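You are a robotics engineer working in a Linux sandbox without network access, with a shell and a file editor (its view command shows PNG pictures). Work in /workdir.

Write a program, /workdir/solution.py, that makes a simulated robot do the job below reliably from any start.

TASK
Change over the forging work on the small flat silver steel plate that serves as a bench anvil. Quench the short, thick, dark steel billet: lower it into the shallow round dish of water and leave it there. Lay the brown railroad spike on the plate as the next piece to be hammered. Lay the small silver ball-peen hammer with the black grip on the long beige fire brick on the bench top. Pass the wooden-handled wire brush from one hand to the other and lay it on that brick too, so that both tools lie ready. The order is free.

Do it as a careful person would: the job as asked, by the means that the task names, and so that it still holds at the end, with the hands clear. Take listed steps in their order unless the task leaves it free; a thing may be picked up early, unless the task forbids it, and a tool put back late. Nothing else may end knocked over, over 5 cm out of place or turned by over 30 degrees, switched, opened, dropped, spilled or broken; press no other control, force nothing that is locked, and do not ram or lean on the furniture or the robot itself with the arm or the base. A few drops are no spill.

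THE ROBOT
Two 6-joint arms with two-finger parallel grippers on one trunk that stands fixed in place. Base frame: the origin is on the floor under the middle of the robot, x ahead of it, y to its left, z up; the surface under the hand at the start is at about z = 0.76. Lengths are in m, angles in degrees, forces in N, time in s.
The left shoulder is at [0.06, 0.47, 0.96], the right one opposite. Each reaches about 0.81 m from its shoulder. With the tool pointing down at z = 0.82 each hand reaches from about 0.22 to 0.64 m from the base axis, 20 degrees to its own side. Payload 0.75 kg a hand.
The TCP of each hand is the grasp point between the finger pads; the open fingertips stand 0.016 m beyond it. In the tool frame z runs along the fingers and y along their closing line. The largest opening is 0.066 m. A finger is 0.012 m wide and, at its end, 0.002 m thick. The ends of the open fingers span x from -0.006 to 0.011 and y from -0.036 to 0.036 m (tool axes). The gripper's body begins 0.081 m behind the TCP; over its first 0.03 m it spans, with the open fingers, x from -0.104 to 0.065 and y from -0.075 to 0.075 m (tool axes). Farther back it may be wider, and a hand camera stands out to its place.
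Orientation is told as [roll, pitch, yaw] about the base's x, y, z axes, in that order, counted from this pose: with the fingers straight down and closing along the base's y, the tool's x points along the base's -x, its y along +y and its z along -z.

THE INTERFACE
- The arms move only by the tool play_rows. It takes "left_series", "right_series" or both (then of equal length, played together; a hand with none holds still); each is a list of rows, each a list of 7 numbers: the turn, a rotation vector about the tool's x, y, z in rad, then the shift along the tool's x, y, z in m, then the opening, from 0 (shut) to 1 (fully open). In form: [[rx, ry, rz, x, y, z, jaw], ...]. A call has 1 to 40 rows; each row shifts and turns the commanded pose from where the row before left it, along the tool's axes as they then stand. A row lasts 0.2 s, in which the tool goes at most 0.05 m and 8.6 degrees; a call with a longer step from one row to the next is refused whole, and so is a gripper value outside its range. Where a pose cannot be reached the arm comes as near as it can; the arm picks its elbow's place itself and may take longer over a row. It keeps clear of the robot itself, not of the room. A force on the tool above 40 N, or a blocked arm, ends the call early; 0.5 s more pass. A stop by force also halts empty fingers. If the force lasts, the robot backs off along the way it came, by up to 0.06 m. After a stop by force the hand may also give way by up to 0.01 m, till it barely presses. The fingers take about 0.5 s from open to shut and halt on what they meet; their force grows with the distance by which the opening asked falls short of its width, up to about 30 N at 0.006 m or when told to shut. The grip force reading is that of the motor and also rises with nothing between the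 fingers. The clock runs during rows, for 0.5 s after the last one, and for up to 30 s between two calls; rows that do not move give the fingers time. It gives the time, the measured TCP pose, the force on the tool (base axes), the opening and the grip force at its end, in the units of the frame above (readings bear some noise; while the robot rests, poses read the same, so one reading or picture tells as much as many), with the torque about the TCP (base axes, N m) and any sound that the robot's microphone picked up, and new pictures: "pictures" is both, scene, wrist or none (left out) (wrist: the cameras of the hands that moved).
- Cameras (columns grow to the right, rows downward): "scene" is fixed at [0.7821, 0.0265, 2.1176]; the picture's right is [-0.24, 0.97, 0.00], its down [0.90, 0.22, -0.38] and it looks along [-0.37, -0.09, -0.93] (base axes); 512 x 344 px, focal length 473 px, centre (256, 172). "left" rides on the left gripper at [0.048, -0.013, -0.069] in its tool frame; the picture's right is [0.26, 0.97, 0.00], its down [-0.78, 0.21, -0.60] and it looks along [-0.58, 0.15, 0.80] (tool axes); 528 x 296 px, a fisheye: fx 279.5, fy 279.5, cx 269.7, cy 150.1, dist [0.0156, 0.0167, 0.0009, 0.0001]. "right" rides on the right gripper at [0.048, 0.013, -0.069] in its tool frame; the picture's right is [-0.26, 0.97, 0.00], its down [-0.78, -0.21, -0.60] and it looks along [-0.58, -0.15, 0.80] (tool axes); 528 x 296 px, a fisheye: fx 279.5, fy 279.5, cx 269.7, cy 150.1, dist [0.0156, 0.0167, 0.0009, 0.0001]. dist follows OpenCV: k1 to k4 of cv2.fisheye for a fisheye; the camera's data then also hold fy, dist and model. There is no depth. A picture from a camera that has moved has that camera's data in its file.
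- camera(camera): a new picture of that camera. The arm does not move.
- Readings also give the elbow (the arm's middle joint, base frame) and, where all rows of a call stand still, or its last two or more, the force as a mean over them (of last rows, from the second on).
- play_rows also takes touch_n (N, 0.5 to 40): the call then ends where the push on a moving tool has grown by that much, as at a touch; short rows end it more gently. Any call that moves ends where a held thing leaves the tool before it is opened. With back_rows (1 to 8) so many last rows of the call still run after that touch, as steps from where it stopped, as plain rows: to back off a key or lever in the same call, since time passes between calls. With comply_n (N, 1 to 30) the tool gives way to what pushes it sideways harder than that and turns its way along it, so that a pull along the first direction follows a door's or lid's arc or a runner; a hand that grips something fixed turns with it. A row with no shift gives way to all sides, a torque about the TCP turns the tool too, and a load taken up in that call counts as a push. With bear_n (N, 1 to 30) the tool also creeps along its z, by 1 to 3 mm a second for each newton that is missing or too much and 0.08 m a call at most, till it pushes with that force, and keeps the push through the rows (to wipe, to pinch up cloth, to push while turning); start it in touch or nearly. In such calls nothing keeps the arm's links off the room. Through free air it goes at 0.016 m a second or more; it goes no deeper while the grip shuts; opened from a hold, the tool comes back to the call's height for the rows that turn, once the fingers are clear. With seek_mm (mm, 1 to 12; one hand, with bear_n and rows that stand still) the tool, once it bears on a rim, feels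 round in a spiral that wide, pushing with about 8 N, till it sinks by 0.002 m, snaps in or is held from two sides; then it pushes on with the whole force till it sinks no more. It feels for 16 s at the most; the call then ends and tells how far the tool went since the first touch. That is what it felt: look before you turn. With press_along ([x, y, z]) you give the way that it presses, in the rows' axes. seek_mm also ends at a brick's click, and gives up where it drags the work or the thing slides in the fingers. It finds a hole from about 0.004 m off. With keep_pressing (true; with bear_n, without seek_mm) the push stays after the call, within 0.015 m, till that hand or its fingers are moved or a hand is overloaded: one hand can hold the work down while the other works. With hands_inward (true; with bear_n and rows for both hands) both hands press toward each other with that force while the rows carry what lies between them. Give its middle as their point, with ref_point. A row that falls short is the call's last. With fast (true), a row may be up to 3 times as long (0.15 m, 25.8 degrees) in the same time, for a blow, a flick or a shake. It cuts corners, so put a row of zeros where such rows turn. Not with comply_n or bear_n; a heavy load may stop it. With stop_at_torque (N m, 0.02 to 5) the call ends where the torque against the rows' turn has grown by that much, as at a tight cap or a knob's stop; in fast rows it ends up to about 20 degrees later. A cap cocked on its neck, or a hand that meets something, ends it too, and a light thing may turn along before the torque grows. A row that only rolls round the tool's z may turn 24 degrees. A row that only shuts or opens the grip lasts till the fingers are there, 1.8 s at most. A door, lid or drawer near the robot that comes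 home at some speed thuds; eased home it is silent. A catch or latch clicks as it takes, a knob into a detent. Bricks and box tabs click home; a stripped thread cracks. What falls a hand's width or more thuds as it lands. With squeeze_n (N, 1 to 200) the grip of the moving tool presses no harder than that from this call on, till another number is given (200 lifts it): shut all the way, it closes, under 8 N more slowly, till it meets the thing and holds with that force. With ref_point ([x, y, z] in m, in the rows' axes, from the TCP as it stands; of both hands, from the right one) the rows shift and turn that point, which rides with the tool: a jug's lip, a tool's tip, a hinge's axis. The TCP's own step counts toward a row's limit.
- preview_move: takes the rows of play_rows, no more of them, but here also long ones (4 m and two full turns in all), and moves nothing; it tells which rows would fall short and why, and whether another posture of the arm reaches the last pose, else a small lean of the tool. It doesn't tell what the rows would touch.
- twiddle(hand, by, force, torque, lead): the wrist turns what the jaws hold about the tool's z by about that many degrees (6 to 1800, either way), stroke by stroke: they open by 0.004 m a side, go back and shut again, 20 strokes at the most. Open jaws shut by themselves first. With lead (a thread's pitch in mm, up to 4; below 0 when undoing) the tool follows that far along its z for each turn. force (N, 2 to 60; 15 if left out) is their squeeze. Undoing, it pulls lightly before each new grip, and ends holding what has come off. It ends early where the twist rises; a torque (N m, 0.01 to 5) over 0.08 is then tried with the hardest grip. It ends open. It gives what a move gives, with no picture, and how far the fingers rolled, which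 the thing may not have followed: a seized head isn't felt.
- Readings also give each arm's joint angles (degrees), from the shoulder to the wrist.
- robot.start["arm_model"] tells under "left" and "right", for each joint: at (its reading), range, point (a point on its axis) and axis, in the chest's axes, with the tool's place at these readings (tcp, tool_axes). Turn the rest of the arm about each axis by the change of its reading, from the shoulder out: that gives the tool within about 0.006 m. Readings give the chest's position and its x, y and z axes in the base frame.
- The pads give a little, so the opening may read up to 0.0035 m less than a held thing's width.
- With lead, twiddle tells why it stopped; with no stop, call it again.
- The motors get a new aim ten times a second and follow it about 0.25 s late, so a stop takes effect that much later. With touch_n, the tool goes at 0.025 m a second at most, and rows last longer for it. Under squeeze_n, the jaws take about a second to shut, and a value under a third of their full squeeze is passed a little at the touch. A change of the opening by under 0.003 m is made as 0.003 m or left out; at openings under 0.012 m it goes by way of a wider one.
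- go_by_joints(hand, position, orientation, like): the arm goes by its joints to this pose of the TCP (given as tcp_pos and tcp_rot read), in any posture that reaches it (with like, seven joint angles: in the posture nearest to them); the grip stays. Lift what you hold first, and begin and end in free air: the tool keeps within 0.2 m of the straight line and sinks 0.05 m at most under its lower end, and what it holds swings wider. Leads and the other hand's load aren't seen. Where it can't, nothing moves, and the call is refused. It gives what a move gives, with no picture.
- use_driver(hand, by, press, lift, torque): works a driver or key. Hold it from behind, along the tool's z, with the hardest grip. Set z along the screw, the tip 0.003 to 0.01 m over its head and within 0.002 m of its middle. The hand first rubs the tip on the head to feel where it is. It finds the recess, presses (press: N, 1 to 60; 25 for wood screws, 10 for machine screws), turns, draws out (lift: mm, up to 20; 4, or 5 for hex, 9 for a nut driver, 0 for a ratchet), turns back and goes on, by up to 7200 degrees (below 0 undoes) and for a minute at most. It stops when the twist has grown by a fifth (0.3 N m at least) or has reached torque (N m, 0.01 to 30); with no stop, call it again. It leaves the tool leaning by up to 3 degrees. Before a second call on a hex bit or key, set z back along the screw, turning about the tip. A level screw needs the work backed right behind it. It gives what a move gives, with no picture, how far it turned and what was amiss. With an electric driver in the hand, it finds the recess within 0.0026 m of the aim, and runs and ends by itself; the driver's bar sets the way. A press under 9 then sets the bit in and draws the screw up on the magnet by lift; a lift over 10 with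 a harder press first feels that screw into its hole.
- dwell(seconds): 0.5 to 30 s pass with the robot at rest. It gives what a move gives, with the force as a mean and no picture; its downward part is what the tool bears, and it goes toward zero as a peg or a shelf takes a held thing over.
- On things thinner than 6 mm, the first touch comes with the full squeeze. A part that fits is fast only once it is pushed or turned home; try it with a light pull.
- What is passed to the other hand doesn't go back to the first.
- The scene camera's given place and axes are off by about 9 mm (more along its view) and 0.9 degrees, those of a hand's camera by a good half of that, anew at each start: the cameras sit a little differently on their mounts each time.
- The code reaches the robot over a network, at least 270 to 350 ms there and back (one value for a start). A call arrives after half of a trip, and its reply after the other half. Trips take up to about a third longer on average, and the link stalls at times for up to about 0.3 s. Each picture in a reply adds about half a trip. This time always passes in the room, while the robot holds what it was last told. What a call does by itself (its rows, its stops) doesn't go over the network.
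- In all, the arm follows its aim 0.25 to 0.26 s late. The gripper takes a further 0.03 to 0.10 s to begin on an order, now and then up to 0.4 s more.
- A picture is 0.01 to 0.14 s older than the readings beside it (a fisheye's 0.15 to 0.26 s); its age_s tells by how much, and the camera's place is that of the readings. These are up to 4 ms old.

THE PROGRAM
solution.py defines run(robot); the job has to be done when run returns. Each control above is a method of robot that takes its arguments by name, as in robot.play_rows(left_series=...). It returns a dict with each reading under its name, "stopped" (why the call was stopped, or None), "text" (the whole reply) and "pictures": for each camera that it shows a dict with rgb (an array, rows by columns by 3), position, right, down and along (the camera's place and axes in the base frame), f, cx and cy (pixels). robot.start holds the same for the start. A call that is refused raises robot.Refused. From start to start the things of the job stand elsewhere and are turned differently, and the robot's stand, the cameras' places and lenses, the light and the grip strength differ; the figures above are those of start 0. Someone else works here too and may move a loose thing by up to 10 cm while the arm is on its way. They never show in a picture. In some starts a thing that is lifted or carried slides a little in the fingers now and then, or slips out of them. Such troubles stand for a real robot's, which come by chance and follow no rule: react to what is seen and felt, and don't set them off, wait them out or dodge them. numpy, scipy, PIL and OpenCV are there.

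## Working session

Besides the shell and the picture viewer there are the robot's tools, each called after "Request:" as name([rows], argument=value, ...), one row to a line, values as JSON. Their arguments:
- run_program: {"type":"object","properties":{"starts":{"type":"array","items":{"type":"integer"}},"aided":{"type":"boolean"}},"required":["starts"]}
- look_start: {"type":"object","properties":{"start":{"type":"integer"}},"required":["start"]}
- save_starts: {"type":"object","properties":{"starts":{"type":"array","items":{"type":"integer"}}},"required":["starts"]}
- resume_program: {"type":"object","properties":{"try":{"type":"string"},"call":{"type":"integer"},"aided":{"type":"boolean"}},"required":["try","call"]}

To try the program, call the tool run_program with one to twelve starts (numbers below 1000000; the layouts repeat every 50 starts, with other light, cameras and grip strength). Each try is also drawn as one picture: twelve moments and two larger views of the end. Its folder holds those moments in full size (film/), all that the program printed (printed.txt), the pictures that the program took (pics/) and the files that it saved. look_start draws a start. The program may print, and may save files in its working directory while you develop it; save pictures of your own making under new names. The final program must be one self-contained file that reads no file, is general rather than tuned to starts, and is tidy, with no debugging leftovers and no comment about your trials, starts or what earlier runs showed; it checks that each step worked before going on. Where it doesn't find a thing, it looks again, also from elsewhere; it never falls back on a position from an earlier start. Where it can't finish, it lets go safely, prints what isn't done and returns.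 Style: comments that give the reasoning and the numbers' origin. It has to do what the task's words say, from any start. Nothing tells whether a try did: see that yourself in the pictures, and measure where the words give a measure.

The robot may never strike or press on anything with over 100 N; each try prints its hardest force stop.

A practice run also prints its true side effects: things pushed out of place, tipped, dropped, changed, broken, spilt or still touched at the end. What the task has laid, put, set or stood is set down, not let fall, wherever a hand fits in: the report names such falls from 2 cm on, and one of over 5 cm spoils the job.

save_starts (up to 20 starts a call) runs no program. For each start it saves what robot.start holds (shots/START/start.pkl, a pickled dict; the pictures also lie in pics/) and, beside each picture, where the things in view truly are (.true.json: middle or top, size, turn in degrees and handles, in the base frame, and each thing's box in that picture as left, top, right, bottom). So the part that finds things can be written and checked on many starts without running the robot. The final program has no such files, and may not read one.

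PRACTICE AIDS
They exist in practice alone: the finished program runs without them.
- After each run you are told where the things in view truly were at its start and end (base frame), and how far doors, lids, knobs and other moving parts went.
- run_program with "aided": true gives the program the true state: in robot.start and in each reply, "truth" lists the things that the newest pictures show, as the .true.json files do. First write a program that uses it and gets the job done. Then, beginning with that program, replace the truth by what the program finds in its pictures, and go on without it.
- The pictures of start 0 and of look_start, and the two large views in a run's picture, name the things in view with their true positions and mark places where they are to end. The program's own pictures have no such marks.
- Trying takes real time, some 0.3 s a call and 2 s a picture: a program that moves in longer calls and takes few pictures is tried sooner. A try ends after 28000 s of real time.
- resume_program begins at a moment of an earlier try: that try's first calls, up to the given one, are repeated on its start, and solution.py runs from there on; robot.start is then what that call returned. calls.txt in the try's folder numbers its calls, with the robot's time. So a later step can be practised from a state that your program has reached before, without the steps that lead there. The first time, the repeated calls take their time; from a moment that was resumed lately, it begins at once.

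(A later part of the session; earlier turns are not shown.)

View /workdir/dev/a.png

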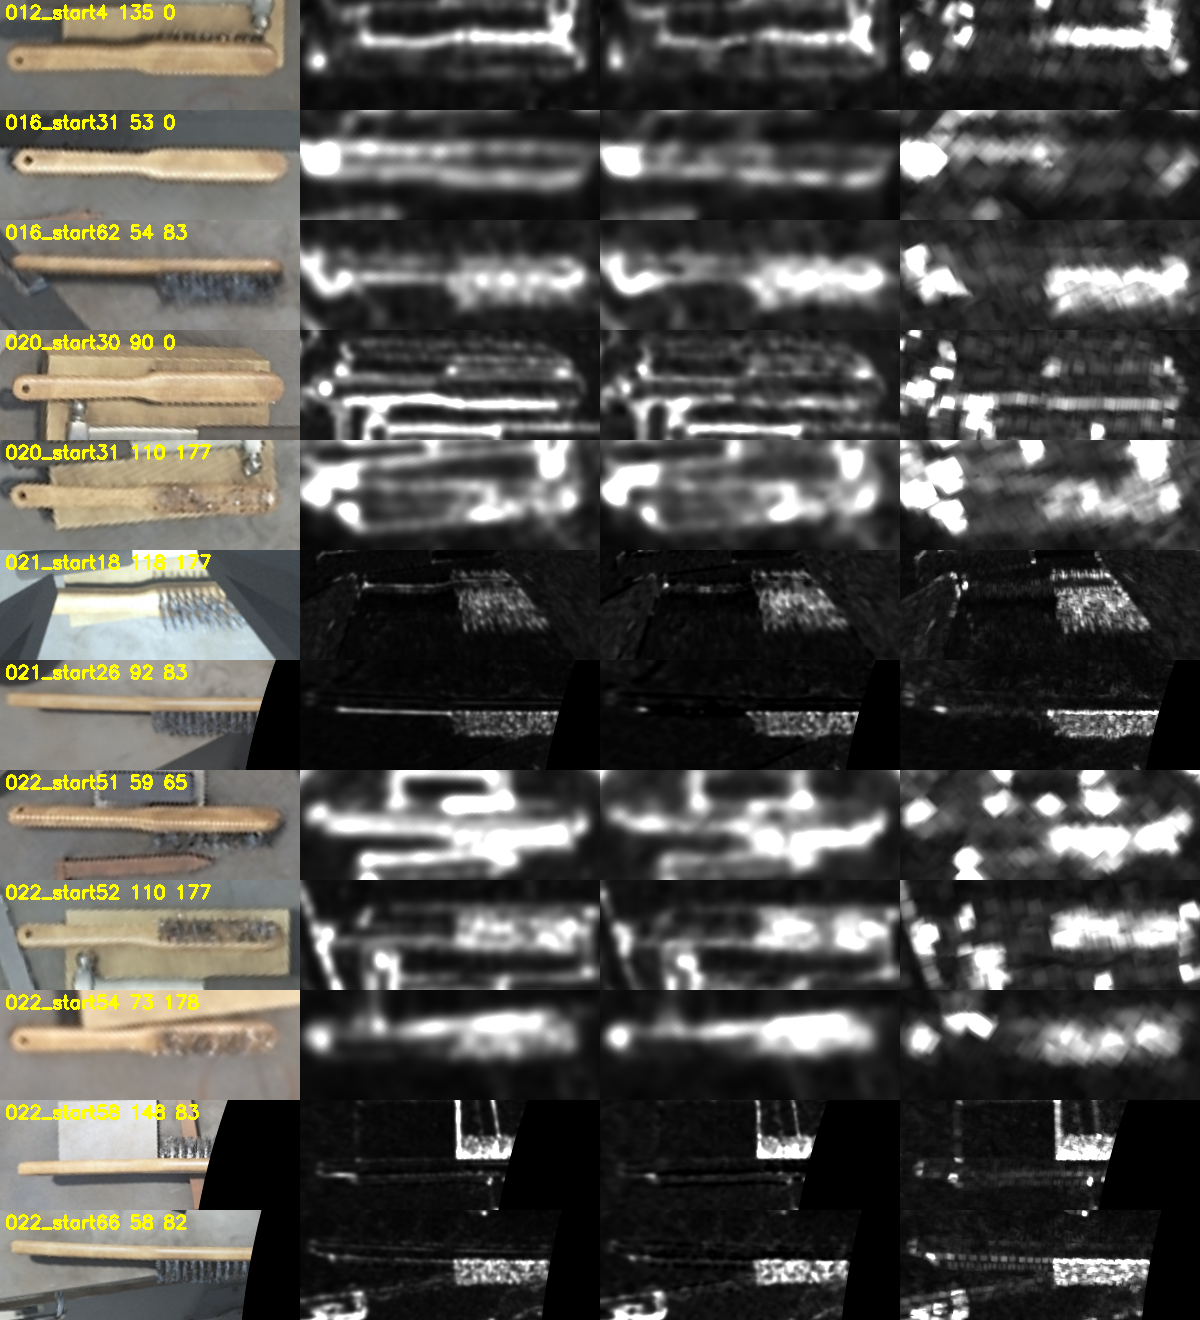

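```bash
cd /workdir/dev && wc -l parts/*.py && cat build.py && cat parts/p1_geometry.py parts/p2_shapes.py
```

```text
  183 parts/p1_geometry.py
  143 parts/p2_shapes.py
  141 parts/p3_view.py
  251 parts/p4_align.py
  142 parts/p5_arm.py
  176 parts/p6_cell.py
  241 parts/p7_plan.py
  310 parts/p8_job.py
 1587 total
import glob,sys
def text(): return ''.join(open(f).read() for f in sorted(glob.glob('/workdir/dev/parts/p*.py')))
if __name__=='__main__':
    open('/workdir/dev/sol.py','w').write(text())
    open('/workdir/solution.py','w').write(text()+''.join(open(f).read() for f in sys.argv[1:]))
from collections import namedtuple
from contextlib import suppress
from copy import copy
from itertools import product

import cv2
import numpy as np
from scipy.spatial.transform import Rotation

HANDS = ("left", "right")
BENCH_Z = 0.76      # bench top, from the robot's description
FULL_OPEN = 0.066   # largest opening of the jaws
MM, DEG = 1e-3, np.pi / 180
UP = np.array([0.0, 0.0, 1.0])


class Trouble(Exception):
    """A step didn't work; the job looks at the bench again and goes on from what it finds."""


# ------------------------------------------------------------------ geometry
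#
# A pose is (x, y, z, yaw, pitch, roll) in m and rad. A thing's x axis runs from its tail to its
# head, and its origin lies on whatever it rests on. A hand's origin is its TCP, its z axis runs up
# the fingers and its x axis is the way its camera faces; pitch swings the fingers that way.

TOOL = np.array([-1, 1, -1])  # the robot's tool axes are a hand's axes with these signs


def turn(rotvec):
    return Rotation.from_rotvec(rotvec).as_matrix()


def turn_between(a, b):
    """Rotation vector, in base axes, that takes the axes a to the axes b."""
    return Rotation.from_matrix(b @ a.T).as_rotvec()


def wrap(angle, period=2 * np.pi):
    return (angle + period / 2) % period - period / 2


def axes_of(pose):
    return Rotation.from_euler("ZYX", pose[..., 3:] * [1, -1, 1]).as_matrix()


def pose_of(position, axes):
    return np.r_[position, Rotation.from_matrix(axes).as_euler("ZYX") * [1, -1, 1]]


def pose_at(x=0, y=0, z=0, yaw=0, pitch=0, roll=0):
    return np.array([x, y, z, yaw, pitch, roll], float)


def to_base(pose, points):
    return points @ axes_of(pose).T + pose[:3]


def to_local(pose, points):
    return (points - pose[:3]) @ axes_of(pose)


def compose(pose, local):
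    """The pose that is `local` as seen from `pose`."""
    return pose_of(to_base(pose, local[:3]), axes_of(pose) @ axes_of(local))


def relative(pose, other):
    """The pose `other` as seen from `pose`."""
    return pose_of(to_local(pose, other[:3]), axes_of(pose).T @ axes_of(other))


def read_pose(reply, hand):
    """TCP and tool axes as the robot reads them."""
    axes = Rotation.from_euler("xyz", reply[hand + "_tcp_rot"], degrees=True).as_matrix()
    return np.array(reply[hand + "_tcp_pos"]), axes * TOOL


class Chain:
    """Kinematics of one arm, from the model that the robot gives of itself."""

    def __init__(self, start, hand):
        model = start["arm_model"][hand]
        origin = np.array(start["chest position"])
        self.hand = hand
        self.joints = [i for i, (low, high) in enumerate(model["range"]) if high > low]
        self.home = np.radians(model["at"])[self.joints]
        self.low, self.high = np.radians(model["range"])[self.joints].T
        self.points = np.array(model["point"])[self.joints] + origin
        self.axes = np.array(model["axis"])[self.joints]
        self.axes /= np.linalg.norm(self.axes, axis=1, keepdims=True)
        self.tcp = np.array(model["tcp"]) + origin
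        self.tool = Rotation.from_matrix(np.array(model["tool_axes"]).T).as_matrix()
        self.shoulder, elbow, wrist = self.points[[1, 2, 4]]
        self.reach = np.linalg.norm(elbow - self.shoulder) + np.linalg.norm(wrist - elbow)
        self.hand_length = np.linalg.norm(self.tcp - wrist)

    def read(self, reply):
        return np.radians(reply[self.hand + "_joint angles"])[self.joints]

    def forward(self, q):
        """TCP, tool axes, and a point on and the direction of each joint's axis."""
        rot, shift, points, axes = np.eye(3), np.zeros(3), [], []
        for step, point, axis in zip(turn(self.axes * (q - self.home)[:, None]), self.points, self.axes):
            points.append(rot @ point + shift)
            axes.append(rot @ axis)
            shift = shift + rot @ (point - step @ point)
            rot = rot @ step
        return rot @ self.tcp + shift, rot @ self.tool, np.array(points), np.array(axes)

    def link_balls(self, q):
        """The upper arm and the forearm as balls (x, y, z, radius)."""
        shoulder, elbow, wrist = self.forward(q)[2][[1, 2, 4]]
        points = np.vstack([np.linspace(shoulder, elbow, 10), np.linspace(elbow, wrist, 10)])
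        return np.c_[points, np.full(len(points), 0.05)]

    def moment(self, q, load):
        """How hard the arm and a load (kg) weigh on the shoulder; the arm's own masses are estimates."""
        tcp, _, points, _ = self.forward(q)
        radii = np.linalg.norm((np.vstack([points[[2, 4]], tcp]) - self.shoulder)[:, :2], axis=1)
        return 9.81 * radii @ (0.93, 0.87, 0.4 + load)

    def bearing(self, point):
        """Direction of a point from the shoulder."""
        return np.arctan2(point[1] - self.shoulder[1], point[0] - self.shoulder[0])

    def inverse(self, tcp, tool):
        """Joint angles of the usual, elbow-up posture for a pose; None if there are none."""
        wrist = tcp - self.hand_length * tool[:, 2]
        if np.linalg.norm(wrist - self.shoulder) > self.reach:
            return None
        # Waist and wrist roll are turned to about the right place, Newton's method does the rest.
        q = self.home.copy()
        swing = wrap(self.bearing(wrist) - self.bearing(self.points[4]))
        q[0] += swing * np.sign(self.axes[0, 2])
        q[5] += turn_between(turn(UP * swing) @ self.tool, tool)[2] * np.sign(self.axes[5, 2])
        for _ in range(20):
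            at, axes, points, directions = self.forward(q)
            miss = np.r_[tcp - at, turn_between(axes, tool)]
            if np.linalg.norm(miss) < 1e-4:
                return wrap(q)
            slope = np.c_[np.cross(directions, at - points), directions].T
            step = np.linalg.lstsq(slope, miss, rcond=1e-3)[0]
            q = q + step * min(1, 0.5 / np.abs(step).max())
        return None

    def path(self, start, end, step):
        """Hand poses from start to end, about `step` apart.

        The wrist swings round the shoulder, so all of the way is within reach if both ends are,
        and the hand turns the way round that keeps its roll joint off the stops.
        """
        def polar(pose):
            wrist = to_base(pose, UP * self.hand_length)
            bearing = self.bearing(wrist)
            radius = np.linalg.norm((wrist - self.shoulder)[:2])
            return np.array([bearing, radius, wrist[2], wrap(pose[3] - bearing), *pose[4:]])

        a, b = polar(start), polar(end)
        # A turn of 1 rad moves the far parts of the hand and its load by about 0.25 m.
        length = np.linalg.norm((b - a) * [max(a[1], b[1]), 1, 1, 0.25, 0.25, 0.25])
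        poses = np.linspace(a, b, int(length / step) + 2)[1:]
        # Stop short of the stretched-out arm, where the joints would race.
        farthest = np.sqrt((0.975 * self.reach) ** 2 - (poses[:, 2] - self.shoulder[2]) ** 2)
        bearing, radius = poses[:, 0].copy(), np.minimum(poses[:, 1], farthest)
        poses[:, :2] = self.shoulder[:2] + radius[:, None] * np.c_[np.cos(bearing), np.sin(bearing)]
        poses[:, 3] += bearing
        poses[:, :3] -= self.hand_length * axes_of(poses)[:, :, 2]
        return poses


# The hand as balls (x, y, z, radius in mm; one side, the other is its mirror image). A finger's y
# counts from its pad. The body: hand camera, finger rail, the block opposite the camera, wrist.
FINGER_BALLS = np.array([(-8, 1, -13, 2), (2, 1, -13, 2), (-8, 4, 0, 5), (3, 4, 0, 5), (-11, 9, 15, 7),
                         (8, 9, 15, 7), (-18, 14, 35, 10), (18, 14, 35, 10), (0, 12, 55, 20)]) * MM
BODY_BALLS = np.array([(-54, 13, 78, 13), (0, 15, 85, 33), (0, 50, 85, 33), (90, 5, 113, 33), (50, 0, 120, 20),
                       (0, 0, 140, 45), (0, 0, 190, 45)]) * MM


def hand_balls(pose, opening):
    half = np.vstack([FINGER_BALLS + [0, opening / 2, 0, 0], BODY_BALLS])
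    balls = np.vstack([half, half * [1, -1, 1, 1]])
    return np.c_[to_base(pose, balls[:, :3]), balls[:, 3]]


# -------------------------------------------------------------------- things
#
# The things are the same from start to start; their outlines (mm) and colours were measured in
# close-ups. Colours are (lightness, red - blue, green - grey) in log units, relative to the bench.

LIGHT, WARM = 0, 1
WOOD, RUST, CLAY = (0.1, 0.23, 0.02), (-0.07, 0.26, -0.035), (0.27, 0.16, 0.03)
STEEL, DARK_STEEL, RUBBER = (0.1, -0.04, 0.01), (-0.14, -0.09, -0.02), (-0.33, 0, 0)
BRIGHT, ENAMEL = (0.28, -0.03, 0), (-0.22, -0.04, 0)
SPECKLED = (np.nan,) * 3  # bristles have no one colour and no sharp edge

# An outline runs counter-clockwise round a level face. It is looked for in the picture's
# `channel`; `sign` is 1 where the face stands out from its surroundings in that channel, and 0
# where that depends on the background and on how the shadows fall.
Outline = namedtuple("Outline", "points normals colour channel sign")


def outline(corners, z, colour, channel, sign, closed=True):
    """Points every 4 mm along a polygon at the height z, with their outward normals."""
    corners = np.array([(*corner, z) for corner in corners], float)
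    points, normals = [], []
    for a, b in zip(corners, np.roll(corners, -1, axis=0) if closed else corners[1:]):
        length = np.linalg.norm(b - a)
        count = max(1, round(length / (4 if length > 40 else 2.5)))  # short edges fix the ends: more weight
        points += [a + (b - a) * (i + 0.5) / count for i in range(count)]
        normals += [np.cross(b - a, UP) / length] * count
    return Outline(np.array(points) * MM, np.array(normals), np.array(colour, np.float32), channel, sign)


def box(length, width):
    return [(-length / 2, -width / 2), (length / 2, -width / 2), (length / 2, width / 2), (-length / 2, width / 2)]


def circle(radius):
    return [(radius * np.cos(a), radius * np.sin(a)) for a in np.arange(72) * 5 * DEG]


def mirrored(corners):
    return [(x, -y) for x, y in corners[::-1]]


def both_sides(half):
    """A polygon that is symmetric about its long axis, from its left half listed head to tail."""
    return mirrored(half) + half


SPIKE = [(-80, 0), (-56, -8), (68.5, -8), (68.5, -11.5), (80.5, -9.5), (79.5, 24.5), (68.5, 25.5), (68.5, 8), (-56, 8)]
BRUSH = both_sides([(133, 4), (128, 12), (119, 15.5), (10, 15.5), (-17, 10.5), (-121, 12.5), (-131, 10.5), (-136, 4)])
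BRUSH_BELLY = [(4, 26), (5, 0), (125, 0), (126, 26)]
BRUSH_FLANK = [(-136, 9), (-131, 4.5), (128, 4.5), (133, 9), (133, 15), (128, 19.5), (-131, 19.5), (-136, 15)]
BRISTLES = [(4, 4), (4, -20), (125, -20), (125, 4)]
BRISTLE_TIPS = [(4, 13), (4, -13), (125, -13), (125, 13)]
HAMMER_STEEL = [(-5, -7.5), (105, -8), (106, -16), (109, -20), (107, -27), (115, -33), (123, -27), (120, -19),
                (125, -11), (125, 10), (120, 27), (123, 32), (123, 59), (106, 59), (106, 32), (109, 27), (105, 10),
                (-5, 8.5)]
HAMMER_GRIP = [(-5, 13.5), (-120, 15.5), (-126, 11), (-126, -9), (-120, -13.5), (-5, -11.5)]


class Shape:
    """One way a thing can lie; lengths are given in mm.

    period: the turn after which it looks the same; top: its height; mass: in kg, from its size;
    balance: x of its centre of mass; width: across where it is gripped; tips: how high above its
    foot the fingertips belong; belly: (x, height) along its underside.
    """

    def __init__(self, outlines, period, top, mass=0, balance=0, width=0, tips=0, belly=((0, 0),)):
        self.outlines, self.period, self.mass, self.belly = outlines, period * DEG, mass, np.transpose(belly) * MM
        self.top, self.balance, self.width, self.tips = np.array([top, balance, width, tips]) * MM
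        self.points = np.vstack([o.points for o in outlines])
        self.normals = np.vstack([o.normals for o in outlines])
        self.radius = np.linalg.norm(self.points[:, :2], axis=1).max()

    def fits(self, opening):
        """Whether shut jaws read right for this thing: less where the pads give or it has rolled over."""
        return -8 * MM < opening - self.width < 4 * MM

    def outside(self, pose, points):
        """How far points are, seen from above, outside the thing at a pose; negative inside."""
        local = to_local(pose, points)[:, :2]
        if not self.period:
            return np.linalg.norm(local, axis=1) - self.radius
        offsets = local[:, None] - self.points[:, :2]
        distances = np.linalg.norm(offsets, axis=-1)
        nearest, each = distances.argmin(1), np.arange(len(points))
        return distances[each, nearest] * np.sign((offsets[each, nearest] * self.normals[nearest, :2]).sum(1))

    def surface(self, pose, points):
        """Height of the thing over the bench at points seen from above; its outermost 2 mm don't count."""
        depth = -self.outside(pose, points)
        top = self.top if self.period else np.interp(depth, (5 * MM, 15 * MM), (self.top, FLOORS["dish"]))
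        return np.where(depth > 2 * MM, pose[2] + top - BENCH_Z, 0)

    def centre(self, pose):
        """The point under the centre of mass."""
        return to_base(pose, np.array([self.balance, 0, 0]))

    def footprint(self, pose):
        """Points (as balls of no size) round the thing's underside."""
        points = to_base(pose, self.points[::3] * [1, 1, 0])
        return np.c_[points, np.zeros(len(points))]

    def body(self, pose):
        """Balls that cover the thing with 4 mm to spare."""
        inside = (self.points - 7 * MM * self.normals) * [1, 1, 0]
        points = np.vstack([inside + UP * z for z in (7 * MM, self.top - 7 * MM)])
        return np.c_[to_base(pose, points), np.full(len(points), 11 * MM)]


def spike(corners):
    return Shape([outline(corners, 15, RUST, WARM, 1)], 360, 16, mass=0.31, balance=10, width=16, tips=2.5)


def hammer(steel, grip):
    outlines = [outline(steel, 14.5, STEEL, LIGHT, 0), outline(grip, 14, RUBBER, LIGHT, 0, closed=False)]
    return Shape(outlines, 360, 24, mass=0.35, balance=54, width=21, tips=3.5)


def brush(wood, z, bristles=None, **measures):
    outlines = [outline(wood, z, WOOD, WARM, 1)] + ([outline(bristles, 25, SPECKLED, WARM, 0)] if bristles else [])
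    return Shape(outlines, 360, mass=0.1, balance=37, **measures)


# For each thing its usual way of lying, then those in which it may land after a slip.
SHAPES = {
    "brick": [Shape([outline(box(228.5, 115), 63, CLAY, WARM, 1)], 180, 64)],
    # The dish alone is round and hollow; its outlines are the water's edge and the rim.
    "dish": [Shape([outline(circle(47.6), 11.5, BRIGHT, LIGHT, 1), outline(circle(67.7), 39, ENAMEL, LIGHT, 0)],
                   0, 41)],
    "plate": [Shape([outline(box(110, 70), 8, BRIGHT, LIGHT, 1)], 180, 8)],
    "hammer": [hammer(HAMMER_STEEL, HAMMER_GRIP), hammer(mirrored(HAMMER_STEEL), mirrored(HAMMER_GRIP))],
    # On its bristles, with the wood 26 to 40 mm up; on its back; on either side.
    "brush": [brush(BRUSH, 33, top=40, width=30, tips=18, belly=BRUSH_BELLY),
              brush(BRUSH, 8, BRISTLE_TIPS, top=40, width=30, tips=5),
              brush(BRUSH_FLANK, 25, BRISTLES, top=31, width=40, tips=6),
              brush(mirrored(BRUSH_FLANK), 25, mirrored(BRISTLES), top=31, width=40, tips=6)],
    "spike": [spike(SPIKE), spike(mirrored(SPIKE))],
    "billet": [Shape([outline(box(90, 28), 22, DARK_STEEL, WARM, 0)], 180, 22, mass=0.435, width=28, tips=3)],
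}
GOALS = {"hammer": "brick", "brush": "brick", "billet": "dish", "spike": "plate"}
FLOORS = {"bench": 0, "dish": 4 * MM, "plate": 8 * MM, "brick": 64 * MM}  # where a load comes to lie
```

```bash
cd /workdir/dev && cat parts/p7_plan.py
```

```text
# ------------------------------------------------------------------ planning
#
# Each choice (grip, place, viewpoint) is the cheapest of a list. A cost of 1 is about one mild drawback.

STAND_X, STAND_Z = 0.175, 0.84  # front top edge of the slab that the arms stand on, measured in pictures
CARRY_ROOM = 22 * MM  # under whatever moves over the bench; a moving arm strays by 10 mm
# The grips (x in mm, facing and lean in degrees) for passing the brush. Leaning apart, two hands fit
# within 50 mm of its centre of mass. From 60 mm on it pivots in a weak grip, and so it does on its taper.
PASS_GRIPS = ((15, 0, 35), (15, 180, -26), (15, 180, -12), (85, 180, 46), (85, 180, 30), (85, 0, -26), (85, 0, -14))

# How an arm takes a thing, with `room` beside each open pad, and where the thing is to go.
Way = namedtuple("Way", "cost arm grip room place")
NO_WAY = Way(60, None, None, None, None)


def cost_of(option):
    return option[0]


def over(value, limit, unit):
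    return (max(value - limit, 0) / unit) ** 2


def apart(balls, others):
    return (np.linalg.norm(balls[:, None, :3] - others[:, :3], axis=-1) - balls[:, 3:] - others[:, 3]).min()


def grip_pose(shape, x, facing, lean):
    """The hand's pose as seen from a thing. The fingertips' corners are 16 mm past the TCP, 11 mm beside it."""
    height = shape.tips + 16 * MM * np.cos(lean * DEG) + 11 * MM * abs(np.sin(lean * DEG))
    return pose_at(x * MM, 0, height, facing * DEG, lean * DEG)


class Planner:
    def __init__(self, cell):
        self.cell, self.map = cell, cell.map

    def obstacles(self, balls, skip=()):
        """For the robot's stand and each known thing: how far the balls' centres are beside it and above it."""
        yield "stand", balls[:, 0] - STAND_X, balls[:, 2] - STAND_Z
        for name, (shape, pose) in self.cell.things().items():
            if name not in skip and np.linalg.norm(balls[:, :2] - pose[:2], axis=1).min() < shape.radius + 0.07:
                yield name, shape.outside(pose, balls[:, :3]), to_local(pose, balls[:, :3])[:, 2] - shape.top

    def gap(self, balls, skip):
        """Least distance from the balls to the obstacles."""
        gaps = [np.where(balls[:, 3] > 12 * MM, balls[:, 2] - BENCH_Z, np.inf)]  # only fingers belong near the bench
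        for name, beside, above in self.obstacles(balls, skip):
            if name == "dish":  # hollow: its wall slopes in by 15 mm on the way down
                beside = np.maximum(beside, -beside - 5 * MM + 0.4 * np.minimum(above, 0))
            within = np.minimum(np.maximum(beside, above), 0)
            gaps.append(np.hypot(np.maximum(beside, 0), np.maximum(above, 0)) + within)
        return (np.array(gaps) - balls[:, 3]).min()

    def crowding(self, balls, skip):
        gap = self.gap(balls, skip)
        return np.inf if gap < -2 * MM else over(-gap, -10 * MM, 5 * MM)

    def strain(self, arm, pose, load=0):
        """Cost of the arm's posture with a load in kg.

        With the elbow bent under 55 degrees, friction can read as 40 N; a straight wrist can't turn every
        way; and from a moment of 12 N m on, the shoulder's motor no longer lifts the arm.
        """
        q = arm.solve(pose)
        if q is None or min(*(q - arm.chain.low), *(arm.chain.high - q)) < 10 * DEG or q[2] < 33 * DEG:
            return np.inf
        elbow, _, wrist, roll = np.abs(q[2:]) / DEG
        return (over(-elbow, -64, 11) + over(elbow, 145, 12) + over(-wrist, -20, 5) + over(roll, 110, 35)
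                + over(arm.chain.moment(q, load), 10.9, 0.2))

    def hand_cost(self, arm, pose, opening, skip=()):
        cost = self.strain(arm, pose)
        if cost < np.inf:
            balls = hand_balls(pose, opening)
            between = apart(balls, self.map.arm_balls(self.cell.reply, self.cell.other(arm).hand))
            # Tall cans stand on the bench beyond the left shoulder.
            sideways = np.where(balls[:, 0] > 0.2, balls[:, 1] + balls[:, 3], 0).max()
            cost += self.crowding(balls, skip) + over(-between, -15 * MM, 8 * MM) + over(sideways, 0.49, 0.04)
        return cost

    def work_cost(self, arm, load, pose, effort, room=JAW_ROOM):
        """Cost of holding a load at a pose and just above it; `effort` is the share of its weight that counts."""
        hand, holder = compose(pose, load.grip), self.cell.beneath(load.shape, pose)
        cost = self.strain(arm, hand + pose_at(z=0.06), effort * load.shape.mass)
        skip = [load.name] if holder == "dish" else [load.name, holder]
        return cost if cost == np.inf else cost + self.hand_cost(arm, hand, load.shape.width + 2 * room, skip)

    def safe_height(self, arm, target):
        """TCP height at which the hand and its load clear everything on their way to a pose."""
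        height, skip, room = 0, [], CARRY_ROOM
        if arm.load:  # held off its centre of mass, it may droop
            skip, room = [arm.load.name], room + abs(arm.load.grip[0] - arm.load.shape.balance) / 2
        for pose in [arm.goal, *arm.chain.path(arm.goal, target, 0.02)]:
            balls = hand_balls(pose, arm.width())
            if arm.load:
                balls = np.vstack([balls, arm.load.shape.footprint(arm.load_pose(pose))])
            lowest = (balls[:, 2] - balls[:, 3]).min() - BENCH_Z
            for _, beside, above in self.obstacles(balls, skip):
                lowest = np.min(above - balls[:, 3], where=beside - balls[:, 3] < 20 * MM, initial=lowest)
            height = max(height, pose[2] - lowest + room)
        return height

    def viewpoint(self, arm, point, yaw, distance):
        """A hand pose, facing about `yaw`, whose camera sees a point through the gap between the fingers."""
        sight = self.map.mounts[arm.hand][0] * TOOL + distance * np.array([np.sin(28 * DEG), 0, -np.cos(28 * DEG)])
        options = []
        for swing, lean in product((0, 20, -20, 45, -45, 80, -80), (0, -12, 12, 24, 36)):
            pose = pose_at(yaw=yaw + swing * DEG, pitch=lean * DEG)
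            pose[:3] = point - to_base(pose, sight)
            options.append((self.hand_cost(arm, pose, FULL_OPEN) + (swing / 25) ** 2 + (lean / 25) ** 2, pose))
        cost, pose = min(options, key=cost_of)
        return pose if cost < 15 else None

    def stand_off(self, arm, point):
        """A pose over the bench at which the arm leaves the scene camera a view round a point."""
        camera, options = np.array(self.cell.robot.start["pictures"]["scene"]["position"]), []
        for x, y in product(np.arange(0.32, 0.55, 0.055), np.arange(-0.4, 0.41, 0.08)):
            pose = np.r_[x, y, arm.goal[2:]]
            pose[3] += arm.chain.bearing(pose) - arm.chain.bearing(arm.goal)
            cost = self.strain(arm, pose, arm.load.shape.mass) + np.linalg.norm((pose - arm.goal)[:2]) / 0.1
            if cost < np.inf:
                balls = np.vstack([hand_balls(pose, arm.width()), arm.chain.link_balls(arm.solve(pose))])
                rays = balls[:, :3] - camera
                hidden = camera + rays * (point[2] - camera[2]) / rays[:, 2:]
                clear = (np.linalg.norm(hidden - point, axis=1) - balls[:, 3]).min()
                options.append((cost + over(-clear, -0.18, 0.03), pose))
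        return min(options, key=cost_of, default=(0, arm.goal))[1]

    @staticmethod
    def grips(shape):
        """(cost, grip) across a thing at its centre of mass, since the pads hold only about 0.13 N m of twist."""
        return [((shift / 6) ** 2 + ((lean - 8) / 30) ** 2, grip_pose(shape, shape.balance / MM + shift, facing, lean))
                for shift, facing, lean in product((0, -7, 7), (0, 180), (-10, 0, 10, 20, 28, 35))]

    def goal_places(self, name, shape):
        """(cost, pose) for a thing on its goal. A slight tilt brings a far place within reach."""
        holder = GOALS[name]
        if holder == "dish":
            local = [((pitch / 8) ** 2, pose_at(yaw=yaw * DEG, pitch=pitch * DEG))
                     for yaw, pitch in product(range(0, 360, 15), (0, -10, 10))]
        else:
            # Lengthwise, with the middle between the thing's centre and its centre of mass over the
            # holder's. The hammer keeps to one side with its face outward, which leaves the brush a lane.
            lanes = {"spike": [(0, 0), (3, 10), (3, -10)],
                     "hammer": [(0, 23 * np.sign(shape.points[:, 1].mean())), (9, 0)],
                     "brush": [(0.5, 31), (0.5, -31), (0, 22), (0, -22), (0, 0), (3, 37), (3, -37)]}[name]
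            local = []
            for (cost, lane), ends, skew, roll in product(lanes, (0, 180), (0, -7, 7, -14, 14), (0, -6, 6, -12, 12)):
                pose = pose_at(y=lane * MM * np.cos(ends * DEG), yaw=(ends + skew) * DEG, roll=roll * DEG)
                pose = compose(pose, pose_at(x=-0.55 * shape.balance))
                local.append((cost + (skew / 7) ** 2 + (roll / 6) ** 2, pose))
        places = []
        for cost, pose in local:
            pose = compose(self.map[holder] * [1, 1, 0, 1, 0, 0], pose)
            pose[2] += BENCH_Z + FLOORS[holder] - shape.footprint(pose)[:, 2].min()
            places.append((cost + self.crowding(shape.footprint(pose), (name, holder)), pose))
        return places

    def free_places(self, name, shape, near, arm):
        """(cost, pose) on the bare bench in front of the tools at its back: near a point, in an arm's easy reach."""
        places = []
        for x, y, yaw in product(np.arange(0.28, 0.58, 0.04), np.arange(-0.4, 0.41, 0.04), range(0, 360, 30)):
            pose = pose_at(x, y, BENCH_Z, yaw * DEG)
            feet = shape.footprint(pose)
            inside = (np.abs(feet[:, :2] - (0.44, 0)) < (0.2, 0.44)).all()
            if inside and self.cell.beneath(shape, pose) == "bench" and self.gap(feet, [name]) > 25 * MM:
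                distance, reach = np.linalg.norm(pose[:2] - [near[:2], arm.chain.shoulder[:2]], axis=1)
                places.append((distance / 0.1 + over(reach, 0.5, 0.04), pose))
        return places

    def best_place(self, arm, load, start, places, bound=np.inf):
        """(cost, pose) of the best of the places for a load that is now at `start`; long turns cost."""
        best = (bound, None)
        first = compose(start, load.grip)
        for cost, pose in sorted(places, key=cost_of):
            if cost >= best[0]:
                break
            hand = compose(pose, load.grip)
            swing = wrap(hand[3] - arm.chain.bearing(hand)) - wrap(first[3] - arm.chain.bearing(first))
            cost += (swing / (130 * DEG)) ** 2
            if cost < best[0]:
                cost += self.work_cost(arm, load, pose, 0.7)  # on the way down, friction helps to bear it
            if cost < best[0]:
                best = (cost, pose)
        return best

    def picks(self, name, start, arms, grips):
        """Ways to take a thing that lies at `start`, cheapest first."""
        picks = []
        for arm, (cost, grip) in product(arms, grips):
            load = Load(name, self.map.shapes[name], grip)
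            picks.append(min((Way(cost + extra + self.work_cost(arm, load, start, 1, room), arm, grip, room, None)
                              for room, extra in ((JAW_ROOM, 0), (5 * MM, 1.5))), key=cost_of))
        return sorted(picks, key=cost_of)

    def best_pick(self, name, start, arms, places):
        """The best way to take a thing to one of the places with one hand."""
        shape, best = self.map.shapes[name], NO_WAY
        for pick in self.picks(name, start, arms, self.grips(shape)):
            cost, place = self.best_place(pick.arm, Load(name, shape, pick.grip), start, places, best.cost - pick.cost)
            if place is not None:
                best = pick._replace(cost=pick.cost + cost, place=place)
        return best

    def passing_places(self, load):
        """(cost, pose) of the brush between the arms, the held end to the left, low over the bench."""
        places, yaw = [], 90 * np.sign(load.grip[0] - load.shape.balance)
        for x, y, skew in product((0.3, 0.33, 0.36, 0.39), (-0.09, -0.03, 0.03), (0, -15, 15)):
            pose = compose(pose_at(x, y, BENCH_Z, (yaw + skew) * DEG), pose_at(x=-load.shape.balance))
            lift = max([0] + [-np.min(above, where=beside < 20 * MM, initial=0)
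                              for _, beside, above in self.obstacles(load.shape.footprint(pose), [load.name])])
            pose[2] += lift + 30 * MM
            places.append((lift / 0.02 + (skew / 15) ** 2 + over(-x, -0.36, 0.04) + ((y + 0.03) / 0.08) ** 2, pose))
        return places

    def best_handover(self, giver, load, start, bound=NO_WAY.cost):
        """Where and how the other hand best takes over a load, so that it can go on to the goal with it."""
        taker, best, opening = self.cell.other(giver), NO_WAY._replace(cost=bound), load.shape.width + 3 * JAW_ROOM
        spots, goals = self.passing_places(load), self.goal_places(load.name, load.shape)
        for grip in (grip_pose(load.shape, *grip) for grip in PASS_GRIPS):
            if apart(hand_balls(load.grip, opening), hand_balls(grip, opening)) > 7 * MM:
                places = [(cost + self.strain(taker, compose(pose, grip)), pose) for cost, pose in spots]
                there, place = self.best_place(giver, load, start, places, best.cost)
                if place is not None:
                    onward, goal = self.best_place(taker, load._replace(grip=grip), place, goals, best.cost - there)
                    if goal is not None:
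                        best = Way(there + onward, taker, grip, 1.5 * JAW_ROOM, place)
        return best

    def best_pass(self, name, start, giver):
        """The best way to take a thing so that it can be passed on."""
        shape, best = self.map.shapes[name], NO_WAY
        for pick in self.picks(name, start, [giver], [(0, grip_pose(shape, *grip)) for grip in PASS_GRIPS]):
            if pick.cost < best.cost:
                onward = self.best_handover(giver, Load(name, shape, pick.grip), start, best.cost - pick.cost)
                if onward.arm:
                    best = pick._replace(cost=pick.cost + onward.cost, place=onward.place)
        return best
```

```bash
cd /workdir/dev && cat parts/p8_job.py
```

```text
# ----------------------------------------------------------------------- job

DETOUR = 6  # cost of first moving a thing to where it is easier to take
TRIES = 7   # for each thing


class Job:
    def __init__(self, robot):
        self.cell = Cell(robot)
        self.map, self.plan = self.cell.map, Planner(self.cell)
        self.left, self.right = self.cell.arms
        self.calibrated = set()
        self.laid = set()     # things that were set down on their goals and not touched since
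        self.relayed = set()  # things that were set down within easier reach and not lost since
        self.passed = False   # whether the brush has gone from the left hand to the right

    # ---- moving

    def travel(self, arm, target, opening=None, descend=True):
        """Up if need be, across clear of everything while the jaws get ready, and down to a pose."""
        height = self.plan.safe_height(arm, target)
        if height > arm.pose()[2] + 3 * MM:
            arm.move(arm.goal + pose_at(z=max(height - arm.goal[2], 0)), GENTLE if arm.load else STEADY)
            arm.settle(8 * MM)
        arm.opening = opening or arm.opening
        arm.move(target + pose_at(z=max(height - target[2], 0)), STEADY if arm.load else BRISK)
        if descend and height > target[2]:
            arm.move(target, GENTLE)

    def park(self, arm):
        if np.linalg.norm((arm.goal - arm.rest_pose)[:3]) > 0.02:
            self.travel(arm, arm.rest_pose, FULL_OPEN)

    # ---- looking

    def look_from(self, arm, point, yaw, distance):
        """The hand camera's picture of a point, as a list; empty if the arm can't get a view of it."""
        self.park(self.cell.other(arm))
        pose = self.plan.viewpoint(arm, point, yaw, distance)
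        if pose is None:
            return []
        self.travel(arm, pose, FULL_OPEN)
        return self.cell.views(arm.hand)

    def calibrate(self, arm):
        """Three views of the things from different sides give the arm's joint offsets."""
        if arm not in self.calibrated and self.map.shapes:
            spots = np.array([self.map[name][:3] for name in self.map.shapes])
            own = spots[np.argsort(np.linalg.norm(spots - arm.chain.shoulder, axis=1))[:4]]
            point = (own.mean(0) + spots.mean(0)) / 2
            for swing in (-45, 0, 45):
                self.cell.refine(self.look_from(arm, point, arm.chain.bearing(point) + swing * DEG, 0.34))
            self.calibrated.add(arm)

    def look_for(self, name, spot):
        """Look for a thing round a spot with the nearer hand's camera; tells whether it was found."""
        arm, point = self.left if spot[1] > 0 else self.right, np.r_[spot[:2], BENCH_Z]
        self.calibrate(arm)
        views = self.look_from(arm, point, arm.chain.bearing(point), 0.3)
        found = bool(views) and self.cell.search(name, views, point[:2] + square(SHIFT))
        self.cell.refine(views)
        return found

    def survey(self):
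        """With the hands out of the way, find everything; what is missing is looked for from close by."""
        self.cell.take_stock(self.cell.views("scene"))
        for name in sorted(self.cell.expected - set(self.map.shapes)):
            if not self.look_for(name, self.map[name]):
                self.cell.expected.remove(name)

    def find(self, name):
        """Comb the bench for a thing that the survey hasn't shown, outward from where it was last seen."""
        spots = sorted(product((0.33, 0.56), (0.36, 0.12, -0.12, -0.36)),
                       key=lambda spot: np.linalg.norm(spot - self.map[name][:2]))
        if name not in self.map.shapes and not any(self.look_for(name, spot) for spot in spots):
            raise Trouble(f"the {name} isn't to be seen")

    # ---- taking

    def direct_way(self, name, pose):
        """The best way to take a thing that lies at a pose on to its goal."""
        if name == "brush" and not self.passed:
            return self.plan.best_pass(name, pose, self.left)
        arms = [self.right] if name == "brush" else self.cell.arms
        return self.plan.best_pick(name, pose, arms, self.plan.goal_places(name, self.map.shapes[name]))

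    def choose(self, name):
        """How to take a thing, and to which places on the bench if it isn't to go straight to its goal."""
        shape, pose, holder = self.map.shapes[name], self.map[name], GOALS[name]
        way = self.direct_way(name, pose)
        if way is NO_WAY or (way.cost > DETOUR and name not in self.relayed):
            arms = [self.right] if name == "brush" and self.passed else self.cell.arms
            worker = min(arms, key=lambda arm: np.linalg.norm(self.map[holder][:3] - arm.chain.shoulder))
            worker = self.left if name == "brush" and not self.passed else worker
            places = self.plan.free_places(name, shape, worker.chain.shoulder * [1, 0.6, 1] + [0.3, 0, 0], worker)
            relay = self.plan.best_pick(name, pose, arms, places)
            if relay is not NO_WAY:
                after = self.direct_way(name, relay.place)
                if after is NO_WAY:  # the goal itself is the trouble: what lies on it has to be laid anew
                    self.laid -= {other for other in GOALS if GOALS[other] == holder}
                in_the_way = way is NO_WAY and self.cell.beneath(shape, pose) != "bench"
                if in_the_way or DETOUR + relay.cost + after.cost < way.cost:
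                    return relay, places
        if way is NO_WAY:
            raise Trouble(f"no way was found to take the {name} to the {holder}")
        return way, None

    def approach(self, name, way, excused):
        """Bring the open fingers to just above a thing; gives the look that didn't show it in place, if any."""
        shape, pose, (_, arm, grip, room, _) = self.map.shapes[name], self.map[name], way
        middle = to_base(pose, np.array([grip[0] / 2, 0, shape.top]))
        views = self.look_from(arm, middle, pose[3] + grip[3], 0.14 + 0.85 * shape.radius)
        if views and not self.cell.still_there(name, views) and "whole" not in excused:
            return "whole"
        self.cell.refine(views)
        # Line up with the fingertips 5 mm over the thing; going on down, the arm's lag stays the same.
        above = compose(self.map[name], grip) + pose_at(z=shape.top - shape.tips + 5 * MM)
        self.travel(arm, above, shape.width + 2 * room)
        arm.settle(2 * MM)
        if "last" not in excused and not self.cell.still_there(name, self.cell.views(arm.hand)):
            return "last"
        return None

    def pick(self, name):
        """Take a thing; gives the arm that holds it and the places that it was taken for.

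        If it doesn't show where it is expected, it is sought anew. If it hasn't moved after all, that
        look was spoilt by the hand's shadow or by glare, and doesn't count the next time.
        """
        excused = set()
        for _ in range(5):
            way, places = self.choose(name)
            self.calibrate(way.arm)
            planned = self.map[name]
            amiss = self.approach(name, way, excused)
            if not amiss:
                self.grasp(way.arm, name, way.grip)
                return way.arm, places
            self.park(way.arm)
            self.survey()
            self.find(name)
            excused = excused | {amiss} if self.cell.has_stayed(name, planned) else set()
        raise Trouble(f"the {name} doesn't lie still")

    def grasp(self, arm, name, grip):
        shape, pose = self.map.shapes[name], self.map[name]
        self.laid.discard(name)
        arm.engaged = True
        arm.move(compose(pose, grip), GENTLE / 2)
        arm.settle(4 * MM)  # a smaller miss may be the fingertips on the bench, which mustn't press
        if arm.pose()[2] > arm.goal[2] + 6 * MM:
            raise Trouble(f"the fingers don't get round the {name}")
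        arm.set_jaws(0)
        # The width tells best whether a thing lies on its side.
        shape = next((lying for lying in (shape, *SHAPES[name]) if lying.fits(arm.width())), None)
        if shape is None:
            raise Trouble(f"the fingers haven't closed on the {name}")
        # The pads have centred and squared the thing; the rest of the grip is as the hand got to it.
        reached = relative(pose, arm.pose())
        arm.load = Load(name, shape, pose_at(reached[0], 0, reached[2], grip[3], *reached[4:]))
        self.cell.forget(name)
        self.cell.expected.discard(name)
        self.relayed.discard(name)

    # ---- passing on and setting down

    def bring(self, arm, places):
        """Carry the load to above the best of the places; gives that place."""
        place = self.plan.best_place(arm, arm.load, arm.load_pose(), places)[1]
        if place is None:
            raise Trouble(f"there is no place for the {arm.load.name} within reach")
        self.travel(arm, compose(place, arm.load.grip) + pose_at(z=0.02), descend=False)
        return place

    def set_down(self, arm, place, floor, highest=0.018):
        """Let go only once the load is felt to rest, and at about the height of that floor."""
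        load, hand = arm.load, compose(place, arm.load.grip)
        arm.move(hand + pose_at(z=0.02), GENTLE)
        arm.settle(2.5 * MM)
        if not -0.025 < arm.land(hand[2]) < highest:
            raise Trouble(f"the {load.name} doesn't come to rest on the {floor}")
        pose = arm.load_pose()
        self.cell.note(load.name, load.shape, pose_at(*pose[:2], BENCH_Z + FLOORS[floor], pose[3]))
        arm.withdraw()

    def deliver(self, arm):
        """Lay the load on its goal, which may be moved while the hand is on its way."""
        name, shape, _ = arm.load
        holder, second_look = GOALS[name], False
        for _ in range(4):
            planned = self.map[holder]
            place = self.bring(arm, self.plan.goal_places(name, shape))
            views = self.cell.views(arm.hand, "scene")
            if self.cell.still_there(holder, views) or second_look:
                self.cell.refine(views)
                self.set_down(arm, compose(self.map[holder], relative(planned, place)), holder)
                self.laid.add(name)
                return
            self.travel(arm, self.plan.stand_off(arm, planned[:3]), descend=False)
            self.cell.take_stock(self.cell.views("scene"))
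            if holder not in self.map.shapes:
                break
            second_look = self.cell.has_stayed(holder, planned)
        raise Trouble(f"the {holder} isn't where it was")

    def hand_over(self, giver):
        """Pass the brush in the air: the giver lets go only once the taker's fingers are felt to hold it."""
        name, shape, held = giver.load
        _, taker, grip, room, place = self.plan.best_handover(giver, giver.load, giver.load_pose())
        if taker is None:
            raise Trouble(f"there is no place to pass the {name} at")
        self.travel(giver, compose(place, held))
        giver.settle(3 * MM)
        self.travel(taker, compose(compose(giver.load_pose(), grip), pose_at(z=0.11)))
        taker.opening, taker.engaged = min(shape.width + 2 * room, FULL_OPEN), True
        for height, step in ((0.03, GENTLE), (0, GENTLE / 2)):
            taker.move(compose(giver.load_pose(), grip) + pose_at(z=height), step)
            taker.settle(2 * MM)
        taker.set_jaws(0)
        if not shape.fits(taker.width()):
            raise Trouble("the second hand hasn't closed on the brush")
        reached = relative(giver.load_pose(), taker.pose())
        taker.load, giver.load = Load(name, shape, pose_at(reached[0], 0, reached[2], grip[3], *reached[4:])), None
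        giver.set_jaws(shape.width + 2 * room)
        self.passed = True
        giver.move(compose(giver.goal, pose_at(z=0.09)), GENTLE)
        giver.engaged = False
        self.park(giver)

    def transfer(self, name):
        if name == "brush":
            self.calibrate(self.right)
        arm, places = self.pick(name)
        if places:
            self.set_down(arm, self.bring(arm, places), "bench")
            self.relayed.add(name)
        elif name == "brush" and not self.passed:
            self.hand_over(arm)
            self.deliver(self.right)
        else:
            self.deliver(arm)

    def clear_hands(self):
        """Empty hands rise, a load left over from trouble is set down on the bare bench, and both arms park."""
        for arm in sorted(self.cell.arms, key=lambda arm: bool(arm.load)):
            if arm.load:
                places = self.plan.free_places(arm.load.name, arm.load.shape, arm.pose(), arm)
                self.set_down(arm, self.bring(arm, places), "bench", highest=np.inf)
            elif arm.engaged:
                arm.withdraw()
            self.park(arm)

    # ---- the whole

    def in_place(self, name):
        """Whether a thing was set down on its goal and is seen to lie well within it."""
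        if name not in self.laid or name not in self.map.shapes:
            return False
        shape, pose = self.map.shapes[name], self.map[name]
        points = shape.footprint(pose)[:, :3] if name == "billet" else [pose[:3], shape.centre(pose)]
        return self.cell.depth_in(GOALS[name], points) > 6 * MM

    def next_step(self, tries):
        things = self.cell.things()
        plate_taken = "billet" in things and self.cell.beneath(*things["billet"]) == "plate"
        steps = [name for name in GOALS if not self.in_place(name) and tries[name] < TRIES
                 and not (name == "spike" and plate_taken)]
        # After two tries the others have their turn, in case one of them is in the way.
        return min(steps, key=lambda name: tries[name] // 2, default=None)

    def let_go(self):
        """At the very end: a load that has found no place is lowered where it is, and the hands go clear."""
        for arm in self.cell.arms:
            with suppress(Trouble, self.cell.robot.Refused):
                if arm.load:
                    arm.land(arm.pose()[2] + BENCH_Z - arm.load_pose()[2])
            with suppress(Trouble, self.cell.robot.Refused):
                if arm.load or arm.engaged:
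                    arm.withdraw()
                self.park(arm)

    def run(self):
        """Look, do the next open step, and look again, till all is seen in place or the tries are spent."""
        tries = dict.fromkeys(GOALS, 0)
        for _ in range(TRIES * len(GOALS) + 5):
            try:
                self.clear_hands()
                self.survey()
                name = self.next_step(tries)
                if name is None:
                    break
                tries[name] += 1
                self.find(GOALS[name])
                self.find(name)
                if name in self.laid:  # it seems amiss from afar: look closely before taking it up again
                    self.look_for(name, self.map[name])
                if not self.in_place(name):
                    self.transfer(name)
            except (Trouble, self.cell.robot.Refused) as trouble:
                print(f"Trouble: {trouble}.")
        self.let_go()
        for name in GOALS:
            if not self.in_place(name):
                print(f"Not done: the {name} isn't seen to lie on the {GOALS[name]}.")


def run(robot):
    Job(robot).run()
```

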